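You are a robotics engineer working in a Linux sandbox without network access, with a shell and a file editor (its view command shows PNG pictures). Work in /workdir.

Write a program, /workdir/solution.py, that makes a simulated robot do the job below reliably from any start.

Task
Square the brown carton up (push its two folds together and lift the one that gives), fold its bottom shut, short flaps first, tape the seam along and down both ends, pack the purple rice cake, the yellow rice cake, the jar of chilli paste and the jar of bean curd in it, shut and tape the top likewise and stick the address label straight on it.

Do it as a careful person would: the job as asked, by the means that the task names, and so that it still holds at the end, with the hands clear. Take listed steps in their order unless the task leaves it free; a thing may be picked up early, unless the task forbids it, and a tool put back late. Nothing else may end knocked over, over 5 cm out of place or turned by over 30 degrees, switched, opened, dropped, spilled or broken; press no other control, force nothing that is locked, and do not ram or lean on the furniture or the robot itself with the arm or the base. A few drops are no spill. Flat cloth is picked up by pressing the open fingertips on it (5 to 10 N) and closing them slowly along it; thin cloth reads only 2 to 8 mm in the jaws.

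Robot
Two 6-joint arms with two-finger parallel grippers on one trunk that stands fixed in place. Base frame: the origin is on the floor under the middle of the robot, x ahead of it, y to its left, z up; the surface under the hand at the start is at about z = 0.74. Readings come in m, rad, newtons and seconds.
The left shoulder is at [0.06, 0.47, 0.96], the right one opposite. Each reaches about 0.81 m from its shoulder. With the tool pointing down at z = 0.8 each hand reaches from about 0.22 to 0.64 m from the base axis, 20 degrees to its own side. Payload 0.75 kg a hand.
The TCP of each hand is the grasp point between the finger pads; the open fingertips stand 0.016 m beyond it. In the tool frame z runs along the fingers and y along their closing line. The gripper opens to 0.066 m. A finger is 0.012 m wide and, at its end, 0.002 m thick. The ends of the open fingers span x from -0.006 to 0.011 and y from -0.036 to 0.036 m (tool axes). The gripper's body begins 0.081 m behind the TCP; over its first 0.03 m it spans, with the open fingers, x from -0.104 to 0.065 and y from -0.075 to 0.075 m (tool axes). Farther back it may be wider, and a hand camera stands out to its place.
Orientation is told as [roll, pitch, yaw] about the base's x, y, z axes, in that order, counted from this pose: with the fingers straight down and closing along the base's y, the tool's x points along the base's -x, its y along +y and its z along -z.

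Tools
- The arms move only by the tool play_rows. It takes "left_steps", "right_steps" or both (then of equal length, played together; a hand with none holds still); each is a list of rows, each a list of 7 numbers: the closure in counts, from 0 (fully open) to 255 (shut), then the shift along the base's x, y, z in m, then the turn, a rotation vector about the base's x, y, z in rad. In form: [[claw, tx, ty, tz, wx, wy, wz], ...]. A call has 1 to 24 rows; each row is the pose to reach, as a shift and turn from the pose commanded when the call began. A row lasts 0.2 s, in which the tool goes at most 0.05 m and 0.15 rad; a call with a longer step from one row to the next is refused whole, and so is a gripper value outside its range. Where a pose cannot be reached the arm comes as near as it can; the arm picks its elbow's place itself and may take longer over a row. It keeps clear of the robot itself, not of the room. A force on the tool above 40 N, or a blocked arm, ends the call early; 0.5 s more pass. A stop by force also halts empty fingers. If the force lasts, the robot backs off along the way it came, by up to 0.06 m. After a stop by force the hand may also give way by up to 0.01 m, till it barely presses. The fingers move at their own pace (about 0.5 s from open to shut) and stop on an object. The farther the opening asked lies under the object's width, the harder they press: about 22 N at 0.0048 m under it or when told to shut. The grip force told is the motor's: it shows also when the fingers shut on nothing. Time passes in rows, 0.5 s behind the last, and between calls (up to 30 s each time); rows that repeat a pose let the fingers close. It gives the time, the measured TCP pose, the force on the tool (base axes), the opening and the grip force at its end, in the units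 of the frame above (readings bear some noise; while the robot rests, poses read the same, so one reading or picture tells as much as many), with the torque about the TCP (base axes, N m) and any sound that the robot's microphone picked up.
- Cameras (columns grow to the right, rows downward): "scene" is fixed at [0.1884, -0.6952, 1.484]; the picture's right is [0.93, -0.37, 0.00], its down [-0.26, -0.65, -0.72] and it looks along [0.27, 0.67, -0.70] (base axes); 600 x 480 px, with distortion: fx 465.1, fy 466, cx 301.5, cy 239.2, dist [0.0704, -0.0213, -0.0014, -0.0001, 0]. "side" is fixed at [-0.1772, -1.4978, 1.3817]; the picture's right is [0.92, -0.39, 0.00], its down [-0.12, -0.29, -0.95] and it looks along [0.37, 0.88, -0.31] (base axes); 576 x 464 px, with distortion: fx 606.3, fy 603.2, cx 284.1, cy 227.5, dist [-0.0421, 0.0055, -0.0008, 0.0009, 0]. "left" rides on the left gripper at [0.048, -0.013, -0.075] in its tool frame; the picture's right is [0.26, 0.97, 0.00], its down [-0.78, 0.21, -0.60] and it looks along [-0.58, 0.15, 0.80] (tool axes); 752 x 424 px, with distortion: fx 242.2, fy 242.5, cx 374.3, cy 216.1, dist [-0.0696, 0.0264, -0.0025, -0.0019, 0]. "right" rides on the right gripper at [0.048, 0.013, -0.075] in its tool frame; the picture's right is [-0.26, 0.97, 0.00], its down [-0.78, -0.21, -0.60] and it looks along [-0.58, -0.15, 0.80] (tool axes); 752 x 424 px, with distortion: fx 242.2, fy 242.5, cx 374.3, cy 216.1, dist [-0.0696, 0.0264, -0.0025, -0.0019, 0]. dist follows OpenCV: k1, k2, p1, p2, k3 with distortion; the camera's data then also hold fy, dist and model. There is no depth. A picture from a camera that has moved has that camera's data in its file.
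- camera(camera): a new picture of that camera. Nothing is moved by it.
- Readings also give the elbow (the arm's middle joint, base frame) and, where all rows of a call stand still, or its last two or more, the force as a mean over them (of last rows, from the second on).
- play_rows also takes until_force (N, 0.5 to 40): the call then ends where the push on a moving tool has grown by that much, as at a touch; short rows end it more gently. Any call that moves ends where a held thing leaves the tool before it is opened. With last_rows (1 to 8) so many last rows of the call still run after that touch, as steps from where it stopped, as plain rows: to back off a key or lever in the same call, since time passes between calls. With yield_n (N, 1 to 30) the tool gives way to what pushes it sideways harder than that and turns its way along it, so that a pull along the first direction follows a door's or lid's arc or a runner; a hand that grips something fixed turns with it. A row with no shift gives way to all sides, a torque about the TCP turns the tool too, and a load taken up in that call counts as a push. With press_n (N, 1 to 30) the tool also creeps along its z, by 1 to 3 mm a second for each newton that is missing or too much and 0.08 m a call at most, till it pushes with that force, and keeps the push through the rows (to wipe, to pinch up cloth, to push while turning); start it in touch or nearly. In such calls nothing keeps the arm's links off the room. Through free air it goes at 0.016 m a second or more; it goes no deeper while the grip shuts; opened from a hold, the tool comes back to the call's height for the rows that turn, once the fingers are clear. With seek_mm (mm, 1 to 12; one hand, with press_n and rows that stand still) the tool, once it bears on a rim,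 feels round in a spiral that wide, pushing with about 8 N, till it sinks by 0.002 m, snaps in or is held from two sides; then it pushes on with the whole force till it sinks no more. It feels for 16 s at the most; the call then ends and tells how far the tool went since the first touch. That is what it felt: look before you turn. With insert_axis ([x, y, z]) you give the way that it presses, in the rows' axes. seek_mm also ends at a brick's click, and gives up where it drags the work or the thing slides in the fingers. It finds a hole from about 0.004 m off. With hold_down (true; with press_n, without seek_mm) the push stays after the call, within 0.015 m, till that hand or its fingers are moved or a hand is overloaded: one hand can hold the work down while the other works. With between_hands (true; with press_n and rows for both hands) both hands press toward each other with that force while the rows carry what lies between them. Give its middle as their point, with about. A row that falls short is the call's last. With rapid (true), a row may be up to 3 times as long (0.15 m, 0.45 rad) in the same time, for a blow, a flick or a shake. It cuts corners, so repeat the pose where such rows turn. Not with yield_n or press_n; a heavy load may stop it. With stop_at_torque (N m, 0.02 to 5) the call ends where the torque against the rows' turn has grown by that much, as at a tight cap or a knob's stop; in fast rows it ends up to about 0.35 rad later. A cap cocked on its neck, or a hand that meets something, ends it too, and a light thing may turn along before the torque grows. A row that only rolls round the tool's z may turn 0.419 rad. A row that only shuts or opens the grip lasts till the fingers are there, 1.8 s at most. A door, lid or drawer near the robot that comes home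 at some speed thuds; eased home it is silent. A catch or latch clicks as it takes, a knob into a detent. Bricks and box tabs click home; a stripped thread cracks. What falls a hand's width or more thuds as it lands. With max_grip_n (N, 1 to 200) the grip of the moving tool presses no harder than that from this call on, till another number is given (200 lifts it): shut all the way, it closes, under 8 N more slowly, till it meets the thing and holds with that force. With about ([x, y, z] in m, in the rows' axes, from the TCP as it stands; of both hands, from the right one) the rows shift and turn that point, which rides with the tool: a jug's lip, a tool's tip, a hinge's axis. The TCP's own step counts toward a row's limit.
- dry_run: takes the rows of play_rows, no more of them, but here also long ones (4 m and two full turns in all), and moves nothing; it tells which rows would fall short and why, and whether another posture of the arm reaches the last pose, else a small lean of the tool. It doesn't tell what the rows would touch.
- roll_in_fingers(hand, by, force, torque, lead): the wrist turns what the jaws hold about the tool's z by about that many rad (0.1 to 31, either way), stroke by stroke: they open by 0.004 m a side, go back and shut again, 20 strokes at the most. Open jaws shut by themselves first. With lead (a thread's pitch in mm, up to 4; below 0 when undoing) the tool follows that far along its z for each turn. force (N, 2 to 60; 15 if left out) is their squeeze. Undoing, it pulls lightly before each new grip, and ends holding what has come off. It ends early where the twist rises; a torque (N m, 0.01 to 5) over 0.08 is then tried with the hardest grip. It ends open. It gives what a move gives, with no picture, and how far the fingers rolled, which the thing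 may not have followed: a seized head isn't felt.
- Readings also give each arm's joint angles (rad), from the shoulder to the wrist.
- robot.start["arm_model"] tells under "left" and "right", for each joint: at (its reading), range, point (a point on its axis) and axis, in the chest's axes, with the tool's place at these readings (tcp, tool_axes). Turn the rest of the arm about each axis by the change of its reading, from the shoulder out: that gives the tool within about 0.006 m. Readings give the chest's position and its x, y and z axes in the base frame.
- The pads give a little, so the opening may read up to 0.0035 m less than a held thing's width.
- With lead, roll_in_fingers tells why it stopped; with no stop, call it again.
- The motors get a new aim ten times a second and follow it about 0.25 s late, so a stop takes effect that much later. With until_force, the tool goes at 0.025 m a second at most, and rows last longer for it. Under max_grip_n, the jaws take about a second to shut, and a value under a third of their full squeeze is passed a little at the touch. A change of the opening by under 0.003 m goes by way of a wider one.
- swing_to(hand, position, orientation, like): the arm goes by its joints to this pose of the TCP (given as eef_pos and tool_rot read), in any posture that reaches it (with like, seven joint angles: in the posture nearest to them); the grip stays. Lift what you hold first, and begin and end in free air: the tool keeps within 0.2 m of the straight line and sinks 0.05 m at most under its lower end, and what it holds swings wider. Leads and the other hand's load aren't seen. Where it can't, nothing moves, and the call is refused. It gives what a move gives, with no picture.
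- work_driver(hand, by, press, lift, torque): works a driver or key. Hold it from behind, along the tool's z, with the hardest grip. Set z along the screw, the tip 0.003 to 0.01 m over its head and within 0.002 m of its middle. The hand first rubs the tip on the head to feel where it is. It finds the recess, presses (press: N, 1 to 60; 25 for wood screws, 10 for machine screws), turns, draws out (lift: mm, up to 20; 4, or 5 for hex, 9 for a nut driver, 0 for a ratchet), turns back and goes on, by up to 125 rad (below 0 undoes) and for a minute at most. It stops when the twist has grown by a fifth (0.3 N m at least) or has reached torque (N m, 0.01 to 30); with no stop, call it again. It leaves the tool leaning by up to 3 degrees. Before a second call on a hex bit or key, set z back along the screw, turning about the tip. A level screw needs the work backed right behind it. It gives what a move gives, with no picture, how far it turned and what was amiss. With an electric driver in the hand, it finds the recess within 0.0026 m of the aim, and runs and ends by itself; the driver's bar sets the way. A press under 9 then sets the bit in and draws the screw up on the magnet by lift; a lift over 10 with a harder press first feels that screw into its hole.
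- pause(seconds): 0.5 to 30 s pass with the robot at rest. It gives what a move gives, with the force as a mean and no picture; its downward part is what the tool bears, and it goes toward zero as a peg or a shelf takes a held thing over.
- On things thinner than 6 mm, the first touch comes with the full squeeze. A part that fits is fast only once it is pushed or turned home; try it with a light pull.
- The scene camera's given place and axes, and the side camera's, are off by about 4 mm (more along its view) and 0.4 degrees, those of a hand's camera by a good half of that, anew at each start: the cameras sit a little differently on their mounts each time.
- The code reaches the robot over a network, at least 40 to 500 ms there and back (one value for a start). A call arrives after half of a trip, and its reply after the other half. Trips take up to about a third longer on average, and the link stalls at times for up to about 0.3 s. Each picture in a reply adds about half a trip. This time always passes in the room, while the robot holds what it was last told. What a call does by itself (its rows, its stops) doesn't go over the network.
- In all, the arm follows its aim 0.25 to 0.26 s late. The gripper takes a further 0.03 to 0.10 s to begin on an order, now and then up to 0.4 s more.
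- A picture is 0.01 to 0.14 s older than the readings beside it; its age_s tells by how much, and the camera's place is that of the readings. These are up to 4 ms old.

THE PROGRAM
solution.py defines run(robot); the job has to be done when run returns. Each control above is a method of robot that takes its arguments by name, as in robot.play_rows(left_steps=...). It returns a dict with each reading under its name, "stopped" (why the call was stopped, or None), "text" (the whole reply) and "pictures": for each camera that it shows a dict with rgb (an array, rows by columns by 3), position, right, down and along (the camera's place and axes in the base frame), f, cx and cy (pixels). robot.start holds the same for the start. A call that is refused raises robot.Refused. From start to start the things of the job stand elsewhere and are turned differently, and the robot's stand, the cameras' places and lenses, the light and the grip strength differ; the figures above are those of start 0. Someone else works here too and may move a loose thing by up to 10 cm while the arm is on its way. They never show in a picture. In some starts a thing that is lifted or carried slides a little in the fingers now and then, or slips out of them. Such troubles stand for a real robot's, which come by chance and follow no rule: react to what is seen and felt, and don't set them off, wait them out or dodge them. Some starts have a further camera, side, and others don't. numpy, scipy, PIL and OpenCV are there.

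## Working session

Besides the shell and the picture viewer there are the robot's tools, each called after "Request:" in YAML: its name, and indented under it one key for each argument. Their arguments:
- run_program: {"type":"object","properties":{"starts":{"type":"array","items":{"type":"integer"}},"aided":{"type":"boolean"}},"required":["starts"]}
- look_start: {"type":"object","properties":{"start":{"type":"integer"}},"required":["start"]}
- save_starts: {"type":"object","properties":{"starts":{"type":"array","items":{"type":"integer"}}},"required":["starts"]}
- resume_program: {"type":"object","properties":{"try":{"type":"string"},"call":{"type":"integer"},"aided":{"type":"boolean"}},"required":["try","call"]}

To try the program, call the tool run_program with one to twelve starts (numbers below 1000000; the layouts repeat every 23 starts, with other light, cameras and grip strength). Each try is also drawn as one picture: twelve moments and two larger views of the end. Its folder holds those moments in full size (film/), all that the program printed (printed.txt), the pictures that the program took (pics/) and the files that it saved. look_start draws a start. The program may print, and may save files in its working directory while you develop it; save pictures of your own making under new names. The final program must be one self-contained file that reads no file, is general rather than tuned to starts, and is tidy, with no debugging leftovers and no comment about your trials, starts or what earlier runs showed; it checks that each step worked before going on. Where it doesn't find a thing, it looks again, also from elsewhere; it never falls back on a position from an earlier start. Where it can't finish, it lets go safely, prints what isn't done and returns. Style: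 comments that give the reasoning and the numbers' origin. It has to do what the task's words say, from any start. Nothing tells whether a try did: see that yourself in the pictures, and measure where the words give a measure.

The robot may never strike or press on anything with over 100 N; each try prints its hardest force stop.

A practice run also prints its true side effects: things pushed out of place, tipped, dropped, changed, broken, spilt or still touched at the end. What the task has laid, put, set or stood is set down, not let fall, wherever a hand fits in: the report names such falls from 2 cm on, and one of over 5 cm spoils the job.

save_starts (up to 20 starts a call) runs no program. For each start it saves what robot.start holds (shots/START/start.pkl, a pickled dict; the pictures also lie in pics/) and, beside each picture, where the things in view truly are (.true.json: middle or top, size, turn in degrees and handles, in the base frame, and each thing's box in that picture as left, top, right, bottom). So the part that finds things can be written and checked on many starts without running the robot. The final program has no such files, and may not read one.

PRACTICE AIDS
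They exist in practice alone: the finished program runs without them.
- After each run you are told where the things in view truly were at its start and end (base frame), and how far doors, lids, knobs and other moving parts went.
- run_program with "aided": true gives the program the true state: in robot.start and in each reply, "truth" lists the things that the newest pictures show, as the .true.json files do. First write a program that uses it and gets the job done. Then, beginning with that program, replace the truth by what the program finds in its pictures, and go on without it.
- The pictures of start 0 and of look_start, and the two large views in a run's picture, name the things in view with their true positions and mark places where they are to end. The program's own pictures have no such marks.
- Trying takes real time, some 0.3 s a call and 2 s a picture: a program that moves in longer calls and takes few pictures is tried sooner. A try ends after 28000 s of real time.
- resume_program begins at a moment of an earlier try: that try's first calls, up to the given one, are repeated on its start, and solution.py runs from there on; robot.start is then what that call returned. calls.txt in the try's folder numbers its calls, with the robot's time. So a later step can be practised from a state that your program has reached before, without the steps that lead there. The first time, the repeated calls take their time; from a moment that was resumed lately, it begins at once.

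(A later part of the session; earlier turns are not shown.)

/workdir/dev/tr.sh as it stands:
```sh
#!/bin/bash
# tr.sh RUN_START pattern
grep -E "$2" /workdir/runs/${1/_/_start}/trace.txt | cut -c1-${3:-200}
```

```bash
cd /workdir; dev/tr.sh 073_2 'take_gun|tape gun|align|draw_tape|withdraw|put_gun' 150 | sed -n 2,32p; dev/tr.sh 073_3 'put_in|pick:10' 150 | tail -16; python3 dev/show.py 073_2 | cut -c300-900
```

```text
 341 #195 take_gun:37 r p467.0,-509.9,845.7 e-2,0,-3 F1,0,0 w60
 341 find tape gun [  0.47  -0.53 -14.36] err -12,-8,-1 102/0.86
 360 #199 take_gun:37 r p435.4,-539.6,845.3 e-3,-1,-4 F1,0,1 w60
 360 find tape gun [  0.47  -0.52 -12.35] err -7,2,1 94/0.75
 362 #201 take_gun:42 r p420.3,-525.6,815.6 e-4,0,-3 F-1,0,0 w60
 363 #202 take_gun:42 r p427.4,-525.2,820.4 e3,1,1 F-1,0,-1 w60
 364 #203 take_gun:42 r p425.1,-525.2,819.2 e1,1,0 F1,0,-3 w60
 364 find tape gun [  0.47  -0.52 -12.64] err -8,3,0 132/0.90
 367 #205 take_gun:46 r p423.2,-524.8,806.5 e-1,0,-2 F0,-1,1 w60
 368 #206 take_gun:46 r p423.1,-524.1,808.4 e-1,0,-1 F1,0,-3 w60
 369 #207 take_gun:47 r p420.9,-522.5,789.6 e2,1,1 F-1,1,1 w60
 371 #208 take_gun:47 r p419.2,-521.7,770.0 e2,1,1 F-2,-1,2 w60
 375 #209 take_gun:48 r p420.6,-523.3,769.6 e3,0,1 F-4,0,5 w22
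 378 ! take_gun:56 stopped in row 8 (right hand): the held thing left the tool; the commanded pose is now the measured one
 378 (take_gun:56) the right hand lost what it held
 378 #210 take_gun:56 r p438.3,-526.3,838.2 e0,0,0 F0,0,1 w0
 403 #225 take_gun:37 r p493.7,-553.9,847.9 e-1,-1,-1 F0,0,1 w59
 403 find tape gun [  0.47  -0.52 -14.84] err -7,4,1 64/0.70
 406 #227 take_gun:37 r p445.5,-528.6,849.3 e2,-3,0 F3,-1,-2 w59
 406 find tape gun [  0.47  -0.52 -15.01] err -7,2,1 96/0.80
 409 #229 take_gun:42 r p424.7,-524.4,818.0 e-1,-2,-1 F0,0,1 w59
 410 #230 take_gun:42 r p424.3,-523.9,817.5 e-1,-1,-1 F2,0,1 w59
 410 #231 take_gun:42 r p423.7,-522.1,818.0 e-2,0,-1 F1,-1,1 w59
 410 find tape gun [  0.47  -0.51 -14.56] err -8,4,1 136/0.91
 413 #233 take_gun:46 r p422.8,-519.5,809.1 e-1,1,0 F0,0,1 w59
 415 #234 take_gun:47 r p419.2,-516.7,789.3 e0,3,0 F-2,1,2 w59
 416 #235 take_gun:47 r p418.0,-516.1,770.1 e0,3,1 F-2,1,1 w59
 420 #236 take_gun:48 r p418.1,-518.8,768.9 e0,0,0 F-3,0,2 w22
 423 #237 take_gun:56 r p457.1,-526.2,870.2 e1,3,1 F-1,0,-6 w22
 424 #238 take_gun:57 r p458.0,-526.3,872.2 e2,3,3 F0,1,-7 w22
 433 #240 take_gun:58 r p558.2,-315.3,1141.5 e1,0,2 F-5,0,-6 w22
 522 #277 pick:104 l p564.4,440.3,780.5 e0,0,0 F-1,-1,1 w66
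 523 #278 pick:105 l p565.3,439.2,779.8 e1,-1,0 F-1,0,3 w51
 532 #281 put_in:36 l p380.7,-19.7,980.8 e-1,-1,-4 F3,-5,-1 w51
 534 #282 put_in:37 l p417.5,-78.9,910.6 e-1,-1,2 F-3,4,-2 w51
 537 #283 put_in:38 l p445.6,-91.8,798.2 e5,-1,9 F-4,8,2 w51
 538 #284 put_in:43 l p446.1,-92.6,797.6 e6,-2,9 F-3,6,4 w62
 542 #285 put_in:45 l p382.7,-17.7,980.6 e1,1,-4 F3,-5,0 w62
 549 #288 pick:103 l p464.5,512.0,822.4 e-2,0,-1 F-2,0,2 w66
 550 #289 pick:103 l p467.7,512.5,823.0 e1,0,0 F-2,-1,0 w66
 551 #290 pick:104 l p490.4,502.2,778.7 e1,1,-1 F-2,0,2 w66
 552 #291 pick:105 l p491.1,501.6,778.6 e2,0,-1 F-2,-2,2 w51
 562 #294 put_in:36 l p380.6,-19.3,980.6 e-1,-1,-4 F4,-5,-2 w51
 563 #295 put_in:37 l p451.2,-25.2,909.9 e0,0,1 F-3,6,-2 w51
 566 #296 put_in:38 l p479.2,-42.6,807.6 e6,-5,19 F-4,6,6 w51
 568 #297 put_in:43 l p480.4,-42.7,800.9 e8,-5,12 F0,0,7 w62
 571 #298 put_in:45 l p381.6,-18.4,980.5 e0,0,-4 F3,-5,0 w62
283s 284l 291s 296s 299s 308s 312s 315s 317s 329s 330l 331r 333s 334l 335r 336s 337l 338r 344s 345l 346r 349r 353r 374s 375l 380s 385s 388s 396s 400s 403s 405s 416s 417l 418r 420s 421l 422r 423s 424l 425r
```

```bash
cd /workdir; dev/tr.sh 073_2 'draw_tape|align|true lay|bare' 150 | head -32; python3 dev/show.py 073_2 283 284 299 374 375 388 -c 3 -s 0.8
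```

```text
 436 #241 draw_tape:172 l p323.8,-28.1,1019.6 e2,2,0 F0,0,2 w66
 437 #242 draw_tape:173 l p324.3,-28.1,1000.2 e2,2,0 F1,-1,1 w66
 438 #243 draw_tape:174 l p324.2,-25.5,965.0 e2,4,-5 F0,1,6 w66
 440 #244 draw_tape:175 l p321.4,-29.9,946.3 e-1,0,6 F-4,3,22 w66
 442 #245 draw_tape:175 l p321.5,-28.3,947.3 e-1,1,1 F1,0,8 w66
 444 #246 draw_tape:177 r p528.5,-156.3,975.0 e0,3,3 F-5,-2,-7 w22
 444 #247 draw_tape:179 r p529.7,-157.6,975.0 e1,2,3 F-4,-2,-6 w22
 445 #248 draw_tape:179 r p528.6,-161.0,969.4 e0,-1,-3 F1,0,-3 w22
 445 align moved 0,-6,-4 left over -3,20,0
 457    true lay_far_wall:142 ('72,43,24', array([ 8., -0.]))
 465    true lay_top:149 ('59,29,13', array([5., 0.]))
 472    true lay_top:151 ('-80,19,13', array([ 3., -1.]))
 490    true lay_near_wall:162 ('-80,20,13', array([ 4., -2.]))
 496    true lay_near_wall:166 ('-141,21,-18', array([ 4., -2.]))
 504    true lay_near_wall:168 ('-140,23,-46', array([ 2., -4.]))
 506    true lay_near_wall:169 ('-149,23,-46', array([ 2., -3.]))
 512 #285 draw_tape:185 r p219.6,-154.0,1038.7 e2,0,2 F0,2,-1 w22 | l p426.6,-41.1,1020.1 e-2,0,0 F-5,4,-2 w66
 545 #297 bare_spots:194 l p278.7,-19.4,937.6 e3,3,1 F1,-2,1 w66 | r p479.6,-157.0,939.0 e4,-3,2 F-4,-1,-1 w66
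 545 bare ['-110,2', '-90,2', '-70,2', '-50,2', '-10,2', '30,2', '50,2', '70,2', '90,2', '110,2', '-122,-30', '-122,-46', '122,-12', '122,-30', '122,-
 545 (tape_shut:224) the tape leaves a part of the seam bare
 600 #328 draw_tape:172 l p309.6,-46.6,1019.4 e1,1,-1 F0,0,2 w66
 600 #329 draw_tape:173 l p311.0,-45.2,999.6 e2,2,0 F1,-1,1 w66
 601 #330 draw_tape:173 l p308.0,-47.5,998.1 e-1,0,-2 F0,1,0 w66
 603 #331 draw_tape:174 l p306.5,-47.0,967.4 e-2,1,-3 F1,0,6 w66
 605 #332 draw_tape:175 l p305.1,-49.7,946.6 e-3,-2,7 F-3,3,20 w66
 606 #333 draw_tape:175 l p304.4,-48.7,946.9 e-4,-1,0 F0,0,8 w66
 608 #334 draw_tape:177 r p515.1,-177.4,975.8 e3,4,4 F-5,-2,-8 w22
 609 #335 draw_tape:179 r p516.8,-179.7,976.3 e4,2,4 F-5,-2,-8 w22
 610 #336 draw_tape:179 r p513.3,-183.2,969.2 e1,-2,-3 F3,2,-2 w22
 611 #337 draw_tape:179 r p510.9,-181.8,969.8 e-1,-1,-2 F0,-1,-7 w22
 611 align moved 0,-11,-2 left over -6,15,1
 621    true lay_far_wall:142 ('83,19,26', array([0., 1.]))
(768, 1806, 3)
```

View /workdir/pics/t.png

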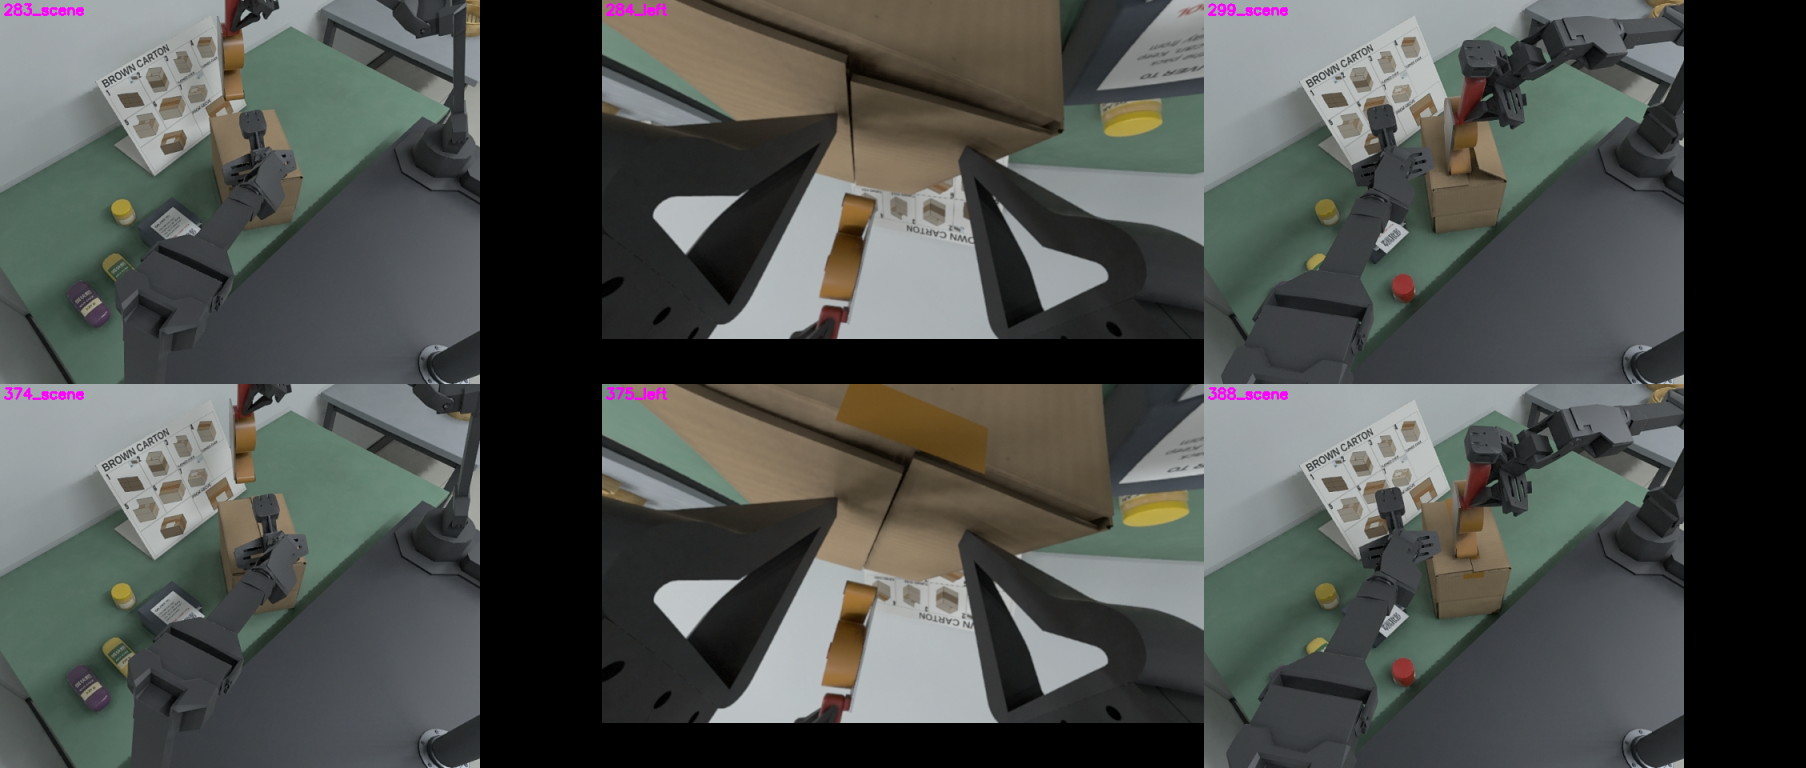

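```bash
cd /workdir; wc -l src/*.py; ls; ls dev
```

```text
  240 src/core.py
  269 src/eyes.py
  161 src/fold.py
  162 src/goods.py
   44 src/job.py
   93 src/label.py
  147 src/motion.py
   69 src/pack.py
  204 src/room.py
  178 src/sight.py
  193 src/square.py
  224 src/tape.py
 1984 total
dev
old
pics
runs
shots
solution.py
src
start0
summ.py
__pycache__
build.py
cam.py
chroma.py
crop.py
dbg.py
dry.py
dryall.sh
ed.py
exp_tape_top.py
fitarm.py
flip3.py
flipik.py
handerr.py
harness.py
kin.py
last.sh
layout_0.pkl
layout_1.pkl
layout_10.pkl
layout_11.pkl
layout_12.pkl
layout_13.pkl
layout_14.pkl
layout_15.pkl
layout_16.pkl
layout_17.pkl
layout_18.pkl
layout_19.pkl
layout_2.pkl
layout_20.pkl
layout_21.pkl
layout_22.pkl
layout_3.pkl
layout_4.pkl
layout_5.pkl
layout_6.pkl
layout_7.pkl
layout_8.pkl
layout_9.pkl
layouts.py
lib.py
m.py
margins.py
orthos.py
overlay.py
pr.sh
res.sh
resume.txt
show.py
stages.py
steps.py
stroke.py
stub.py
t_flat.py
t_survey.py
tail.py
topview.py
tr.sh
truth.py
vis.py
watch.py
```

```bash
cd /workdir; cat src/core.py src/motion.py
```

```text
import copy
import itertools

import cv2
import numpy as np
from scipy.optimize import least_squares
from scipy.spatial import ConvexHull
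from scipy.spatial.transform import Rotation

# ---------------------------------------------------------------- geometry

X, Y, Z = np.eye(3)
DOWN = np.diag([-1.0, 1.0, -1.0])       # the tool's axes at roll = pitch = yaw = 0


def vec(*values):
    return np.array(values, float)


def unit(v):
    return np.asarray(v, float) / np.linalg.norm(v)


def cos_sin(degrees):
    return np.cos(np.radians(degrees)), np.sin(np.radians(degrees))


def rot(v):
    return cv2.Rodrigues(np.asarray(v, float))[0]


def turn(axis, degrees):
    return rot(unit(axis) * np.radians(degrees))


def rotvec(R):
    return Rotation.from_matrix(R).as_rotvec()


def slerp(R0, R1, t):
    return rot(rotvec(R1 @ R0.T) * t) @ R0


def heading(v):
    return np.degrees(np.arctan2(v[1], v[0]))


def wrap(degrees, period=360):
    return (degrees + period / 2) % period - period / 2


def frame(z, x):
    """Tool axes with the fingers along z and the tool's x as near to x as may be."""
    z = unit(z)
    x = unit(x - z * (x @ z))
    return np.column_stack([x, np.cross(z, x), z])


def lean(toward, degrees):
    """The direction that is tilted from straight down toward a level direction."""
    c, s = cos_sin(degrees)
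    return toward * s - Z * c


class Failed(Exception):
    """A step did not work."""


class Slipped(Failed):
    """What a hand held has left it."""


# ---------------------------------------------------------------- the arms

# Link lengths and joint ranges as robot.start["arm_model"] gives them, without its idle third joint.
UPPER_ARM, FOREARM, HAND = vec(0.05955, 0, 0.3), 0.3, 0.1998
JOINT_LOW = vec(-3.054, -1.815, 0.035, -3.054, -1.833, -3.054)
JOINT_HIGH = vec(3.054, 1.222, 3.107, 3.054, 2.199, 3.054)
# Each joint is a spring (N m/rad) with a dead band from friction (rad), and sags under the weight
# (N) of the hand, the forearm and the upper arm: fitted to the joint readings under known loads.
STIFFNESS = vec(78, 265, 227, 55, 95, 20)
DEAD_BAND = vec(0.0038, 0.0105, 0.0095, 0.0035, 0.0033, 0.005)
LINK_WEIGHTS = vec(2.2, 8.0, 13.0)
REACH = 0.592                          # from the shoulder to the wrist, with the elbow still bent
FINGERTIP = vec(0, 0, 0.016)            # tool frame
FULL_OPENING = 0.066


class Way:
    """Where a hand is to be: the tool point `point` at `at`, pushing with the force `push`."""

    def __init__(self, at, R, point=(0, 0, 0), push=(0, 0, 0), gap=None):
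        self.R, self.point, self.push, self.gap = R, vec(*point), vec(*push), gap
        self.p = at - R @ self.point

    @property
    def at(self):
        return self.p + self.R @ self.point

    def moved(self, by=0, push=None, gap=None):
        return Way(self.at + by, self.R, self.point, self.push if push is None else push, gap)

    def toward(self, other, t):
        """The way point at the fraction t; the tool turns about the other's tool point."""
        start = self.p + self.R @ other.point
        return Way(start + (other.at - start) * t, slerp(self.R, other.R, t), other.point,
                   self.push + (other.push - self.push) * t, other.gap)


def listed(paths):
    """{arm: way point}, {arm: [way points]} or [{arm: way point}, ...] as {arm: [way points]}."""
    if isinstance(paths, list):
        return {arm: [ways[arm] for ways in paths] for arm in paths[0]}
    return {arm: [path] if isinstance(path, Way) else path for arm, path in paths.items()}


class Arm:
    """One arm's readings, its kinematics and what it must be told to stand at a way point."""

    def __init__(self, name, start):
        self.name = name
        self.side = 1.0 if name == "left" else -1.0
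        self.shoulder = vec(0.06, 0.47 * self.side, 0.96)
        self.empty()
        self.bias = np.zeros(6)                 # what the spring model misses, learnt on the way
        self.read(start)
        self.gap = FULL_OPENING
        self.rebase()
        # At rest the arm already hangs below its command by the sag.
        self.command = self.fk(self.q + self.sag(self.q, self.goal))[:2]
        self.slack, self.adrift = np.zeros(6), False

    def carry(self, thing, weight, centre, points):
        """Take note of a load: its weight, its centre and the points that span it, in the tool frame."""
        self.held, self.load, self.carried = thing, (weight, centre), np.column_stack([points, np.zeros(len(points))])

    def empty(self):
        self.carry(None, 0.0, np.zeros(3), np.zeros((0, 3)))

    def read(self, reply):
        self.p = vec(*reply[self.name + "_eef_pos"])
        self.R = Rotation.from_euler("xyz", reply[self.name + "_tool_rot"]).as_matrix() @ DOWN
        self.force = vec(*reply[self.name + "_wrist_force"])
        self.torque = vec(*reply[self.name + "_wrist_torque"])
        self.width = reply[self.name + "_grip_width"]
        joints = np.delete(reply[self.name + "_joint angles"], 2)
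        self.q = self.nearest(self.p, self.R, joints, margin=-0.1)
        if self.q is None or np.abs(self.q - joints).max() > 0.05:
            self.q = joints

    def rebase(self):
        """After a stop the command lies near the measured pose; the next free move tells how near."""
        self.command, self.adrift = (self.p, self.R), True
        self.goal, self.q_goal = Way(self.p, self.R), self.q
        self.slack = np.clip(-self.sag(self.q, self.goal), -DEAD_BAND, DEAD_BAND)

    def point(self, local):
        return self.p + self.R @ local

    def behind(self):
        """By how much the hand has stayed behind its way point."""
        return self.goal.at - self.point(self.goal.point)

    def fk(self, q):
        """TCP, tool axes, the joints' places and the joints' axes."""
        s = -self.side
        R0 = rot(Z * s * q[0])
        R1 = R0 @ rot(Y * q[1])
        R2 = R1 @ rot(Y * q[2])
        R3 = R2 @ rot(Z * s * q[3])
        R = R3 @ rot(Y * q[4]) @ rot(Z * s * q[5])
        elbow = self.shoulder + R1 @ UPPER_ARM
        wrist = elbow + R2[:, 2] * FOREARM
        places = np.array([self.shoulder, self.shoulder, elbow, wrist, wrist, wrist])
        axes = np.array([Z * s, R0[:, 1], R0[:, 1], R2[:, 2] * s, R3[:, 1], R[:, 2] * s])
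        return wrist + R[:, 2] * HAND, R, places, axes

    def ik(self, p, R, margin=0.0):
        """The postures (elbow up, wrist bent either way) that reach the pose."""
        s = -self.side
        w = p - R[:, 2] * HAND - self.shoulder
        upper, offset = np.linalg.norm(UPPER_ARM), np.arctan2(UPPER_ARM[0], UPPER_ARM[2])
        c = (w @ w - upper ** 2 - FOREARM ** 2) / (2 * upper * FOREARM)
        if abs(c) > 1:
            return []
        bend, swing = np.arccos(c), np.arctan2(w[1], w[0])
        q1 = np.arctan2(np.hypot(w[0], w[1]), w[2]) - offset - np.arctan2(
            FOREARM * np.sin(bend), upper + FOREARM * c)
        M = (rot(Z * swing) @ rot(Y * (q1 + bend + offset))).T @ R
        postures = [vec(s * swing, q1, bend + offset, s * np.arctan2(k * M[1, 2], k * M[0, 2]),
                        k * np.arccos(np.clip(M[2, 2], -1, 1)), s * np.arctan2(k * M[2, 1], -k * M[2, 0]))
                    for k in (1, -1)]
        return [q for q in postures if np.all(q > JOINT_LOW + margin) and np.all(q < JOINT_HIGH - margin)]

    def nearest(self, p, R, like, margin=0.0):
        return min(self.ik(p, R, margin), key=lambda q: np.abs(q - like).sum(), default=None)

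    def posture(self, way, margin=0.0):
        """The posture with the wrist bent forward, which leaves its joints the most room."""
        for q in self.ik(way.p, way.R, margin):
            if q[4] > 1.5 * margin:
                return q
        raise Failed("the %s hand cannot reach %s" % (self.name, np.round(way.p, 3)))

    def eased(self, way):
        """The way point with the hand leant toward the shoulder, by up to 12 degrees, if the arm is too short."""
        to_wrist, to_shoulder = way.p - way.R[:, 2] * HAND - way.at, self.shoulder - way.at
        a, b = np.linalg.norm(to_wrist), np.linalg.norm(to_shoulder)
        now, needed = np.degrees(np.arccos(np.clip([to_wrist @ to_shoulder, (a * a + b * b - REACH ** 2) / 2], -a * b, a * b) / (a * b)))
        if now <= needed:
            return way
        return Way(way.at, turn(np.cross(to_wrist, to_shoulder), min(now - needed, 12)) @ way.R, way.point, way.push, way.gap)

    def sag(self, q, way):
        """How far the joints give under the arm's weight, the load and the push."""
        p, R, places, axes = self.fk(q)

        def torques(force, at):
            return np.einsum("ij,ij->i", np.cross(axes, at - places), force[None])

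        hand, fore, upper = LINK_WEIGHTS
        moment = torques(Z * hand, p) + torques(way.push, p + R @ way.point)
        moment += torques(Z * self.load[0], p + R @ self.load[1])
        moment[:3] += torques(Z * (fore - hand), places[3])[:3]
        moment[:2] += torques(Z * (upper - fore), places[2])[:2]
        return moment / STIFFNESS

    def plan(self, ways):
        """For each way point its posture, the friction's state and the pose to command."""
        q, slack, plan = self.q_goal, self.slack, []
        for way in map(self.eased, ways):
            new = self.nearest(way.p, way.R, q)
            # Near a straight wrist joints 4 and 6 may swing against each other; elsewhere a jump
            # means that a joint has run out of its range.
            if new is None or np.abs(new - q).max() > (0.7 if abs(q[4]) > 0.3 else 2.0):
                raise Failed("the %s hand cannot reach %s" % (self.name, np.round(way.p, 3)))
            slack = np.clip(slack + 4 * (new - q), -DEAD_BAND, DEAD_BAND)
            q = new
            plan.append((way, q, slack, self.fk(q + slack + self.bias + self.sag(q, way))[:2]))
        return plan
from room import *

# ---------------------------------------------------------------- moving

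class Robot:
    """Moves both arms through way points, with the joints' give and friction allowed for."""

    def __init__(self, robot):
        self.robot, self.room = robot, Room()
        self.left, self.right = Arm("left", robot.start), Arm("right", robot.start)
        self.arms = (self.left, self.right)

    def read(self, reply):
        for arm in self.arms:
            arm.read(reply)

    def note(self, thing, place):
        """Take note of where a thing now is; None if it has left the table."""
        thing.place = place
        if place:
            self.room.put(thing.name, thing.shape(place))
        else:
            self.room.drop(thing.name)

    def move(self, paths, step=0.03, swing=0.1, hold=0, **options):
        """Play the paths, at most `step` m and `swing` rad a row.

        Returns False where the robot stopped the move."""
        paths = listed(paths)
        ways = {arm: [arm.goal] for arm in paths}
        for targets in zip(*paths.values()):
            pairs = [(ways[arm][-1], target) for arm, target in zip(paths, targets)]
            count = int(np.ceil(max(max(np.linalg.norm(b.p - a.p) / step, np.linalg.norm(rotvec(b.R @ a.R.T)) / swing,
                                        np.linalg.norm(b.push - a.push) / 5, 1) for a, b in pairs)))
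            for arm, (a, b) in zip(paths, pairs):
                ways[arm] += [a.toward(b, k / count) for k in range(1, count + 1)]
        plans = {arm: arm.plan(ways[arm][1:] + ways[arm][-1:] * hold) for arm in paths}
        rows = self.split_long_rows(plans)
        calls = -(-len(rows) // 24)
        for part in np.array_split(np.arange(len(rows)), calls):
            steps = {arm.name + "_steps": [] for arm in paths}
            for k in part:
                for arm, (way, _, _, (p, R)) in zip(paths, rows[k]):
                    arm.gap = arm.gap if way.gap is None else way.gap
                    steps[arm.name + "_steps"].append([float(value) for value in (
                        255 * (1 - arm.gap / FULL_OPENING), *(p - arm.command[0]), *rotvec(R @ arm.command[1].T))])
            reply = self.robot.play_rows(**steps, **options)
            self.read(reply)
            for arm, row in zip(paths, rows[part[-1]]):
                arm.goal, arm.q_goal, arm.slack, arm.command = row
            if reply["stopped"]:
                for arm in self.arms:
                    arm.rebase()
            for arm in self.arms:
                # Everything that is carried is at least 0.02 m thick.
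                if arm.held and arm.width < 0.008:
                    self.note(arm.held, Place(*arm.point(arm.load[1])[:2], arm.held.place.yaw))
                    arm.empty()
                    raise Slipped("the %s hand lost what it held" % arm.name)
            if reply["stopped"]:
                return False
        return True

    @staticmethod
    def split_long_rows(plans):
        """Rows for all arms, with further ones put in where the commands lie too far apart."""
        rows, before = [], [arm.command for arm in plans]
        for row in zip(*plans.values()):
            count = int(np.ceil(max(max(np.linalg.norm(p - p0) / 0.048, np.linalg.norm(rotvec(R @ R0.T)) / 0.145, 1)
                                    for (p0, R0), (_, _, _, (p, R)) in zip(before, row))))
            for t in np.arange(1, count + 1) / count:
                rows.append([(*state, (p0 + (p - p0) * t, slerp(R0, R, t)))
                             for (p0, R0), (*state, (p, R)) in zip(before, row)])
            before = [entry[3] for entry in row]
        return rows

    def go(self, paths, within=None, **options):
        """A move through free air; with `within` (m) it is corrected until it is that near."""
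        paths = listed(paths)
        if not self.move(paths, **options):
            raise Failed("a hand met something on its way")
        for arm in paths:
            if arm.adrift:
                p, R = arm.command
                arm.command, arm.adrift = (p + arm.p - arm.goal.p, arm.R @ arm.goal.R.T @ R), False
                self.move({arm: arm.goal})
        for _ in range(3 if within else 0):
            off = [arm for arm in paths if np.linalg.norm(arm.behind()) > within]
            if not off:
                break
            for arm in off:
                if np.linalg.norm(arm.p - arm.goal.p) > 0.016:
                    raise Failed("the %s hand is held up on its way" % arm.name)
                error = arm.q_goal - arm.q
                if abs(arm.q[4]) < 0.3:
                    error[[3, 5]] = 0
                # A joint that stopped short needs a longer lead; one that overshot leads the other way.
                short = error * arm.slack > 0
                arm.bias = np.clip(arm.bias + error * np.where(short, 1.0, 0.5), -0.02, 0.02)
                arm.q_goal = arm.q_goal - error
            self.move({arm: arm.goal for arm in off})

    def grip(self, arm, gap, **options):
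        self.move({arm: arm.goal.moved(gap=gap)}, hold=2, **options)

    def travel(self, ways, pace=1.0):
        """A wide move, {arm: way point}, by the joints and over whatever stands in between."""
        for arm in self.arms:
            if arm not in ways:
                self.room.put("other arm", arm_shape(arm))
        routes = {arm: self.room.route(arm, way) for arm, way in ways.items()}
        self.room.drop("other arm")
        paths = {arm: [] for arm in ways}
        for leg in range(3):
            count = int(np.ceil(max(np.abs(q[leg + 1] - q[leg]).max() for q in routes.values()) / 0.2))
            for arm, q in routes.items():
                paths[arm] += [Way(*arm.fk(between)[:2]) for between in np.linspace(q[leg], q[leg + 1], count + 1)[1:]]
                arm.bias = np.zeros(6)
        self.go({arm: paths[arm][:-1] + [way] for arm, way in ways.items()}, step=0.045 * pace, swing=0.14 * pace)

    def bear(self, ways, reach):
        """Press on surfaces whose places are known only within `reach`, with the way points' pushes.

        A soft arm comes to rest on the surface whatever it was told, so its way point is moved to
        there until the two agree. Returns, for each arm, how far along its push the way point went."""
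        shifts = dict.fromkeys(ways, 0.0)
        for _ in range(6):
            self.move({arm: way.moved(unit(way.push) * shifts[arm]) for arm, way in ways.items()}, step=0.006)
            ahead = {arm: -arm.behind() @ unit(way.push) for arm, way in ways.items()}
            shifts = {arm: shifts[arm] + ahead[arm] for arm in ways}
            if max(map(abs, shifts.values())) > reach:
                break
            if max(map(abs, ahead.values())) < 0.003:
                return shifts
        raise Failed("a hand finds nothing to bear on")

    def withdraw(self):
        """Both hands stop pushing and come back along their fingers and up; empty ones open a little first."""
        def back(arm, distance, up):
            return Way(arm.p - arm.R[:, 2] * distance + Z * up, arm.R, gap=None if arm.held else max(arm.gap, 0.03))

        for arm in self.arms:
            for paths in ([back(arm, 0, 0)] * 3, [back(arm, 0.03, 0.01), back(arm, 0.05, 0.06)]):
                try:
                    self.move({arm: paths}, step=0.015)
                except Failed:
                    break
```

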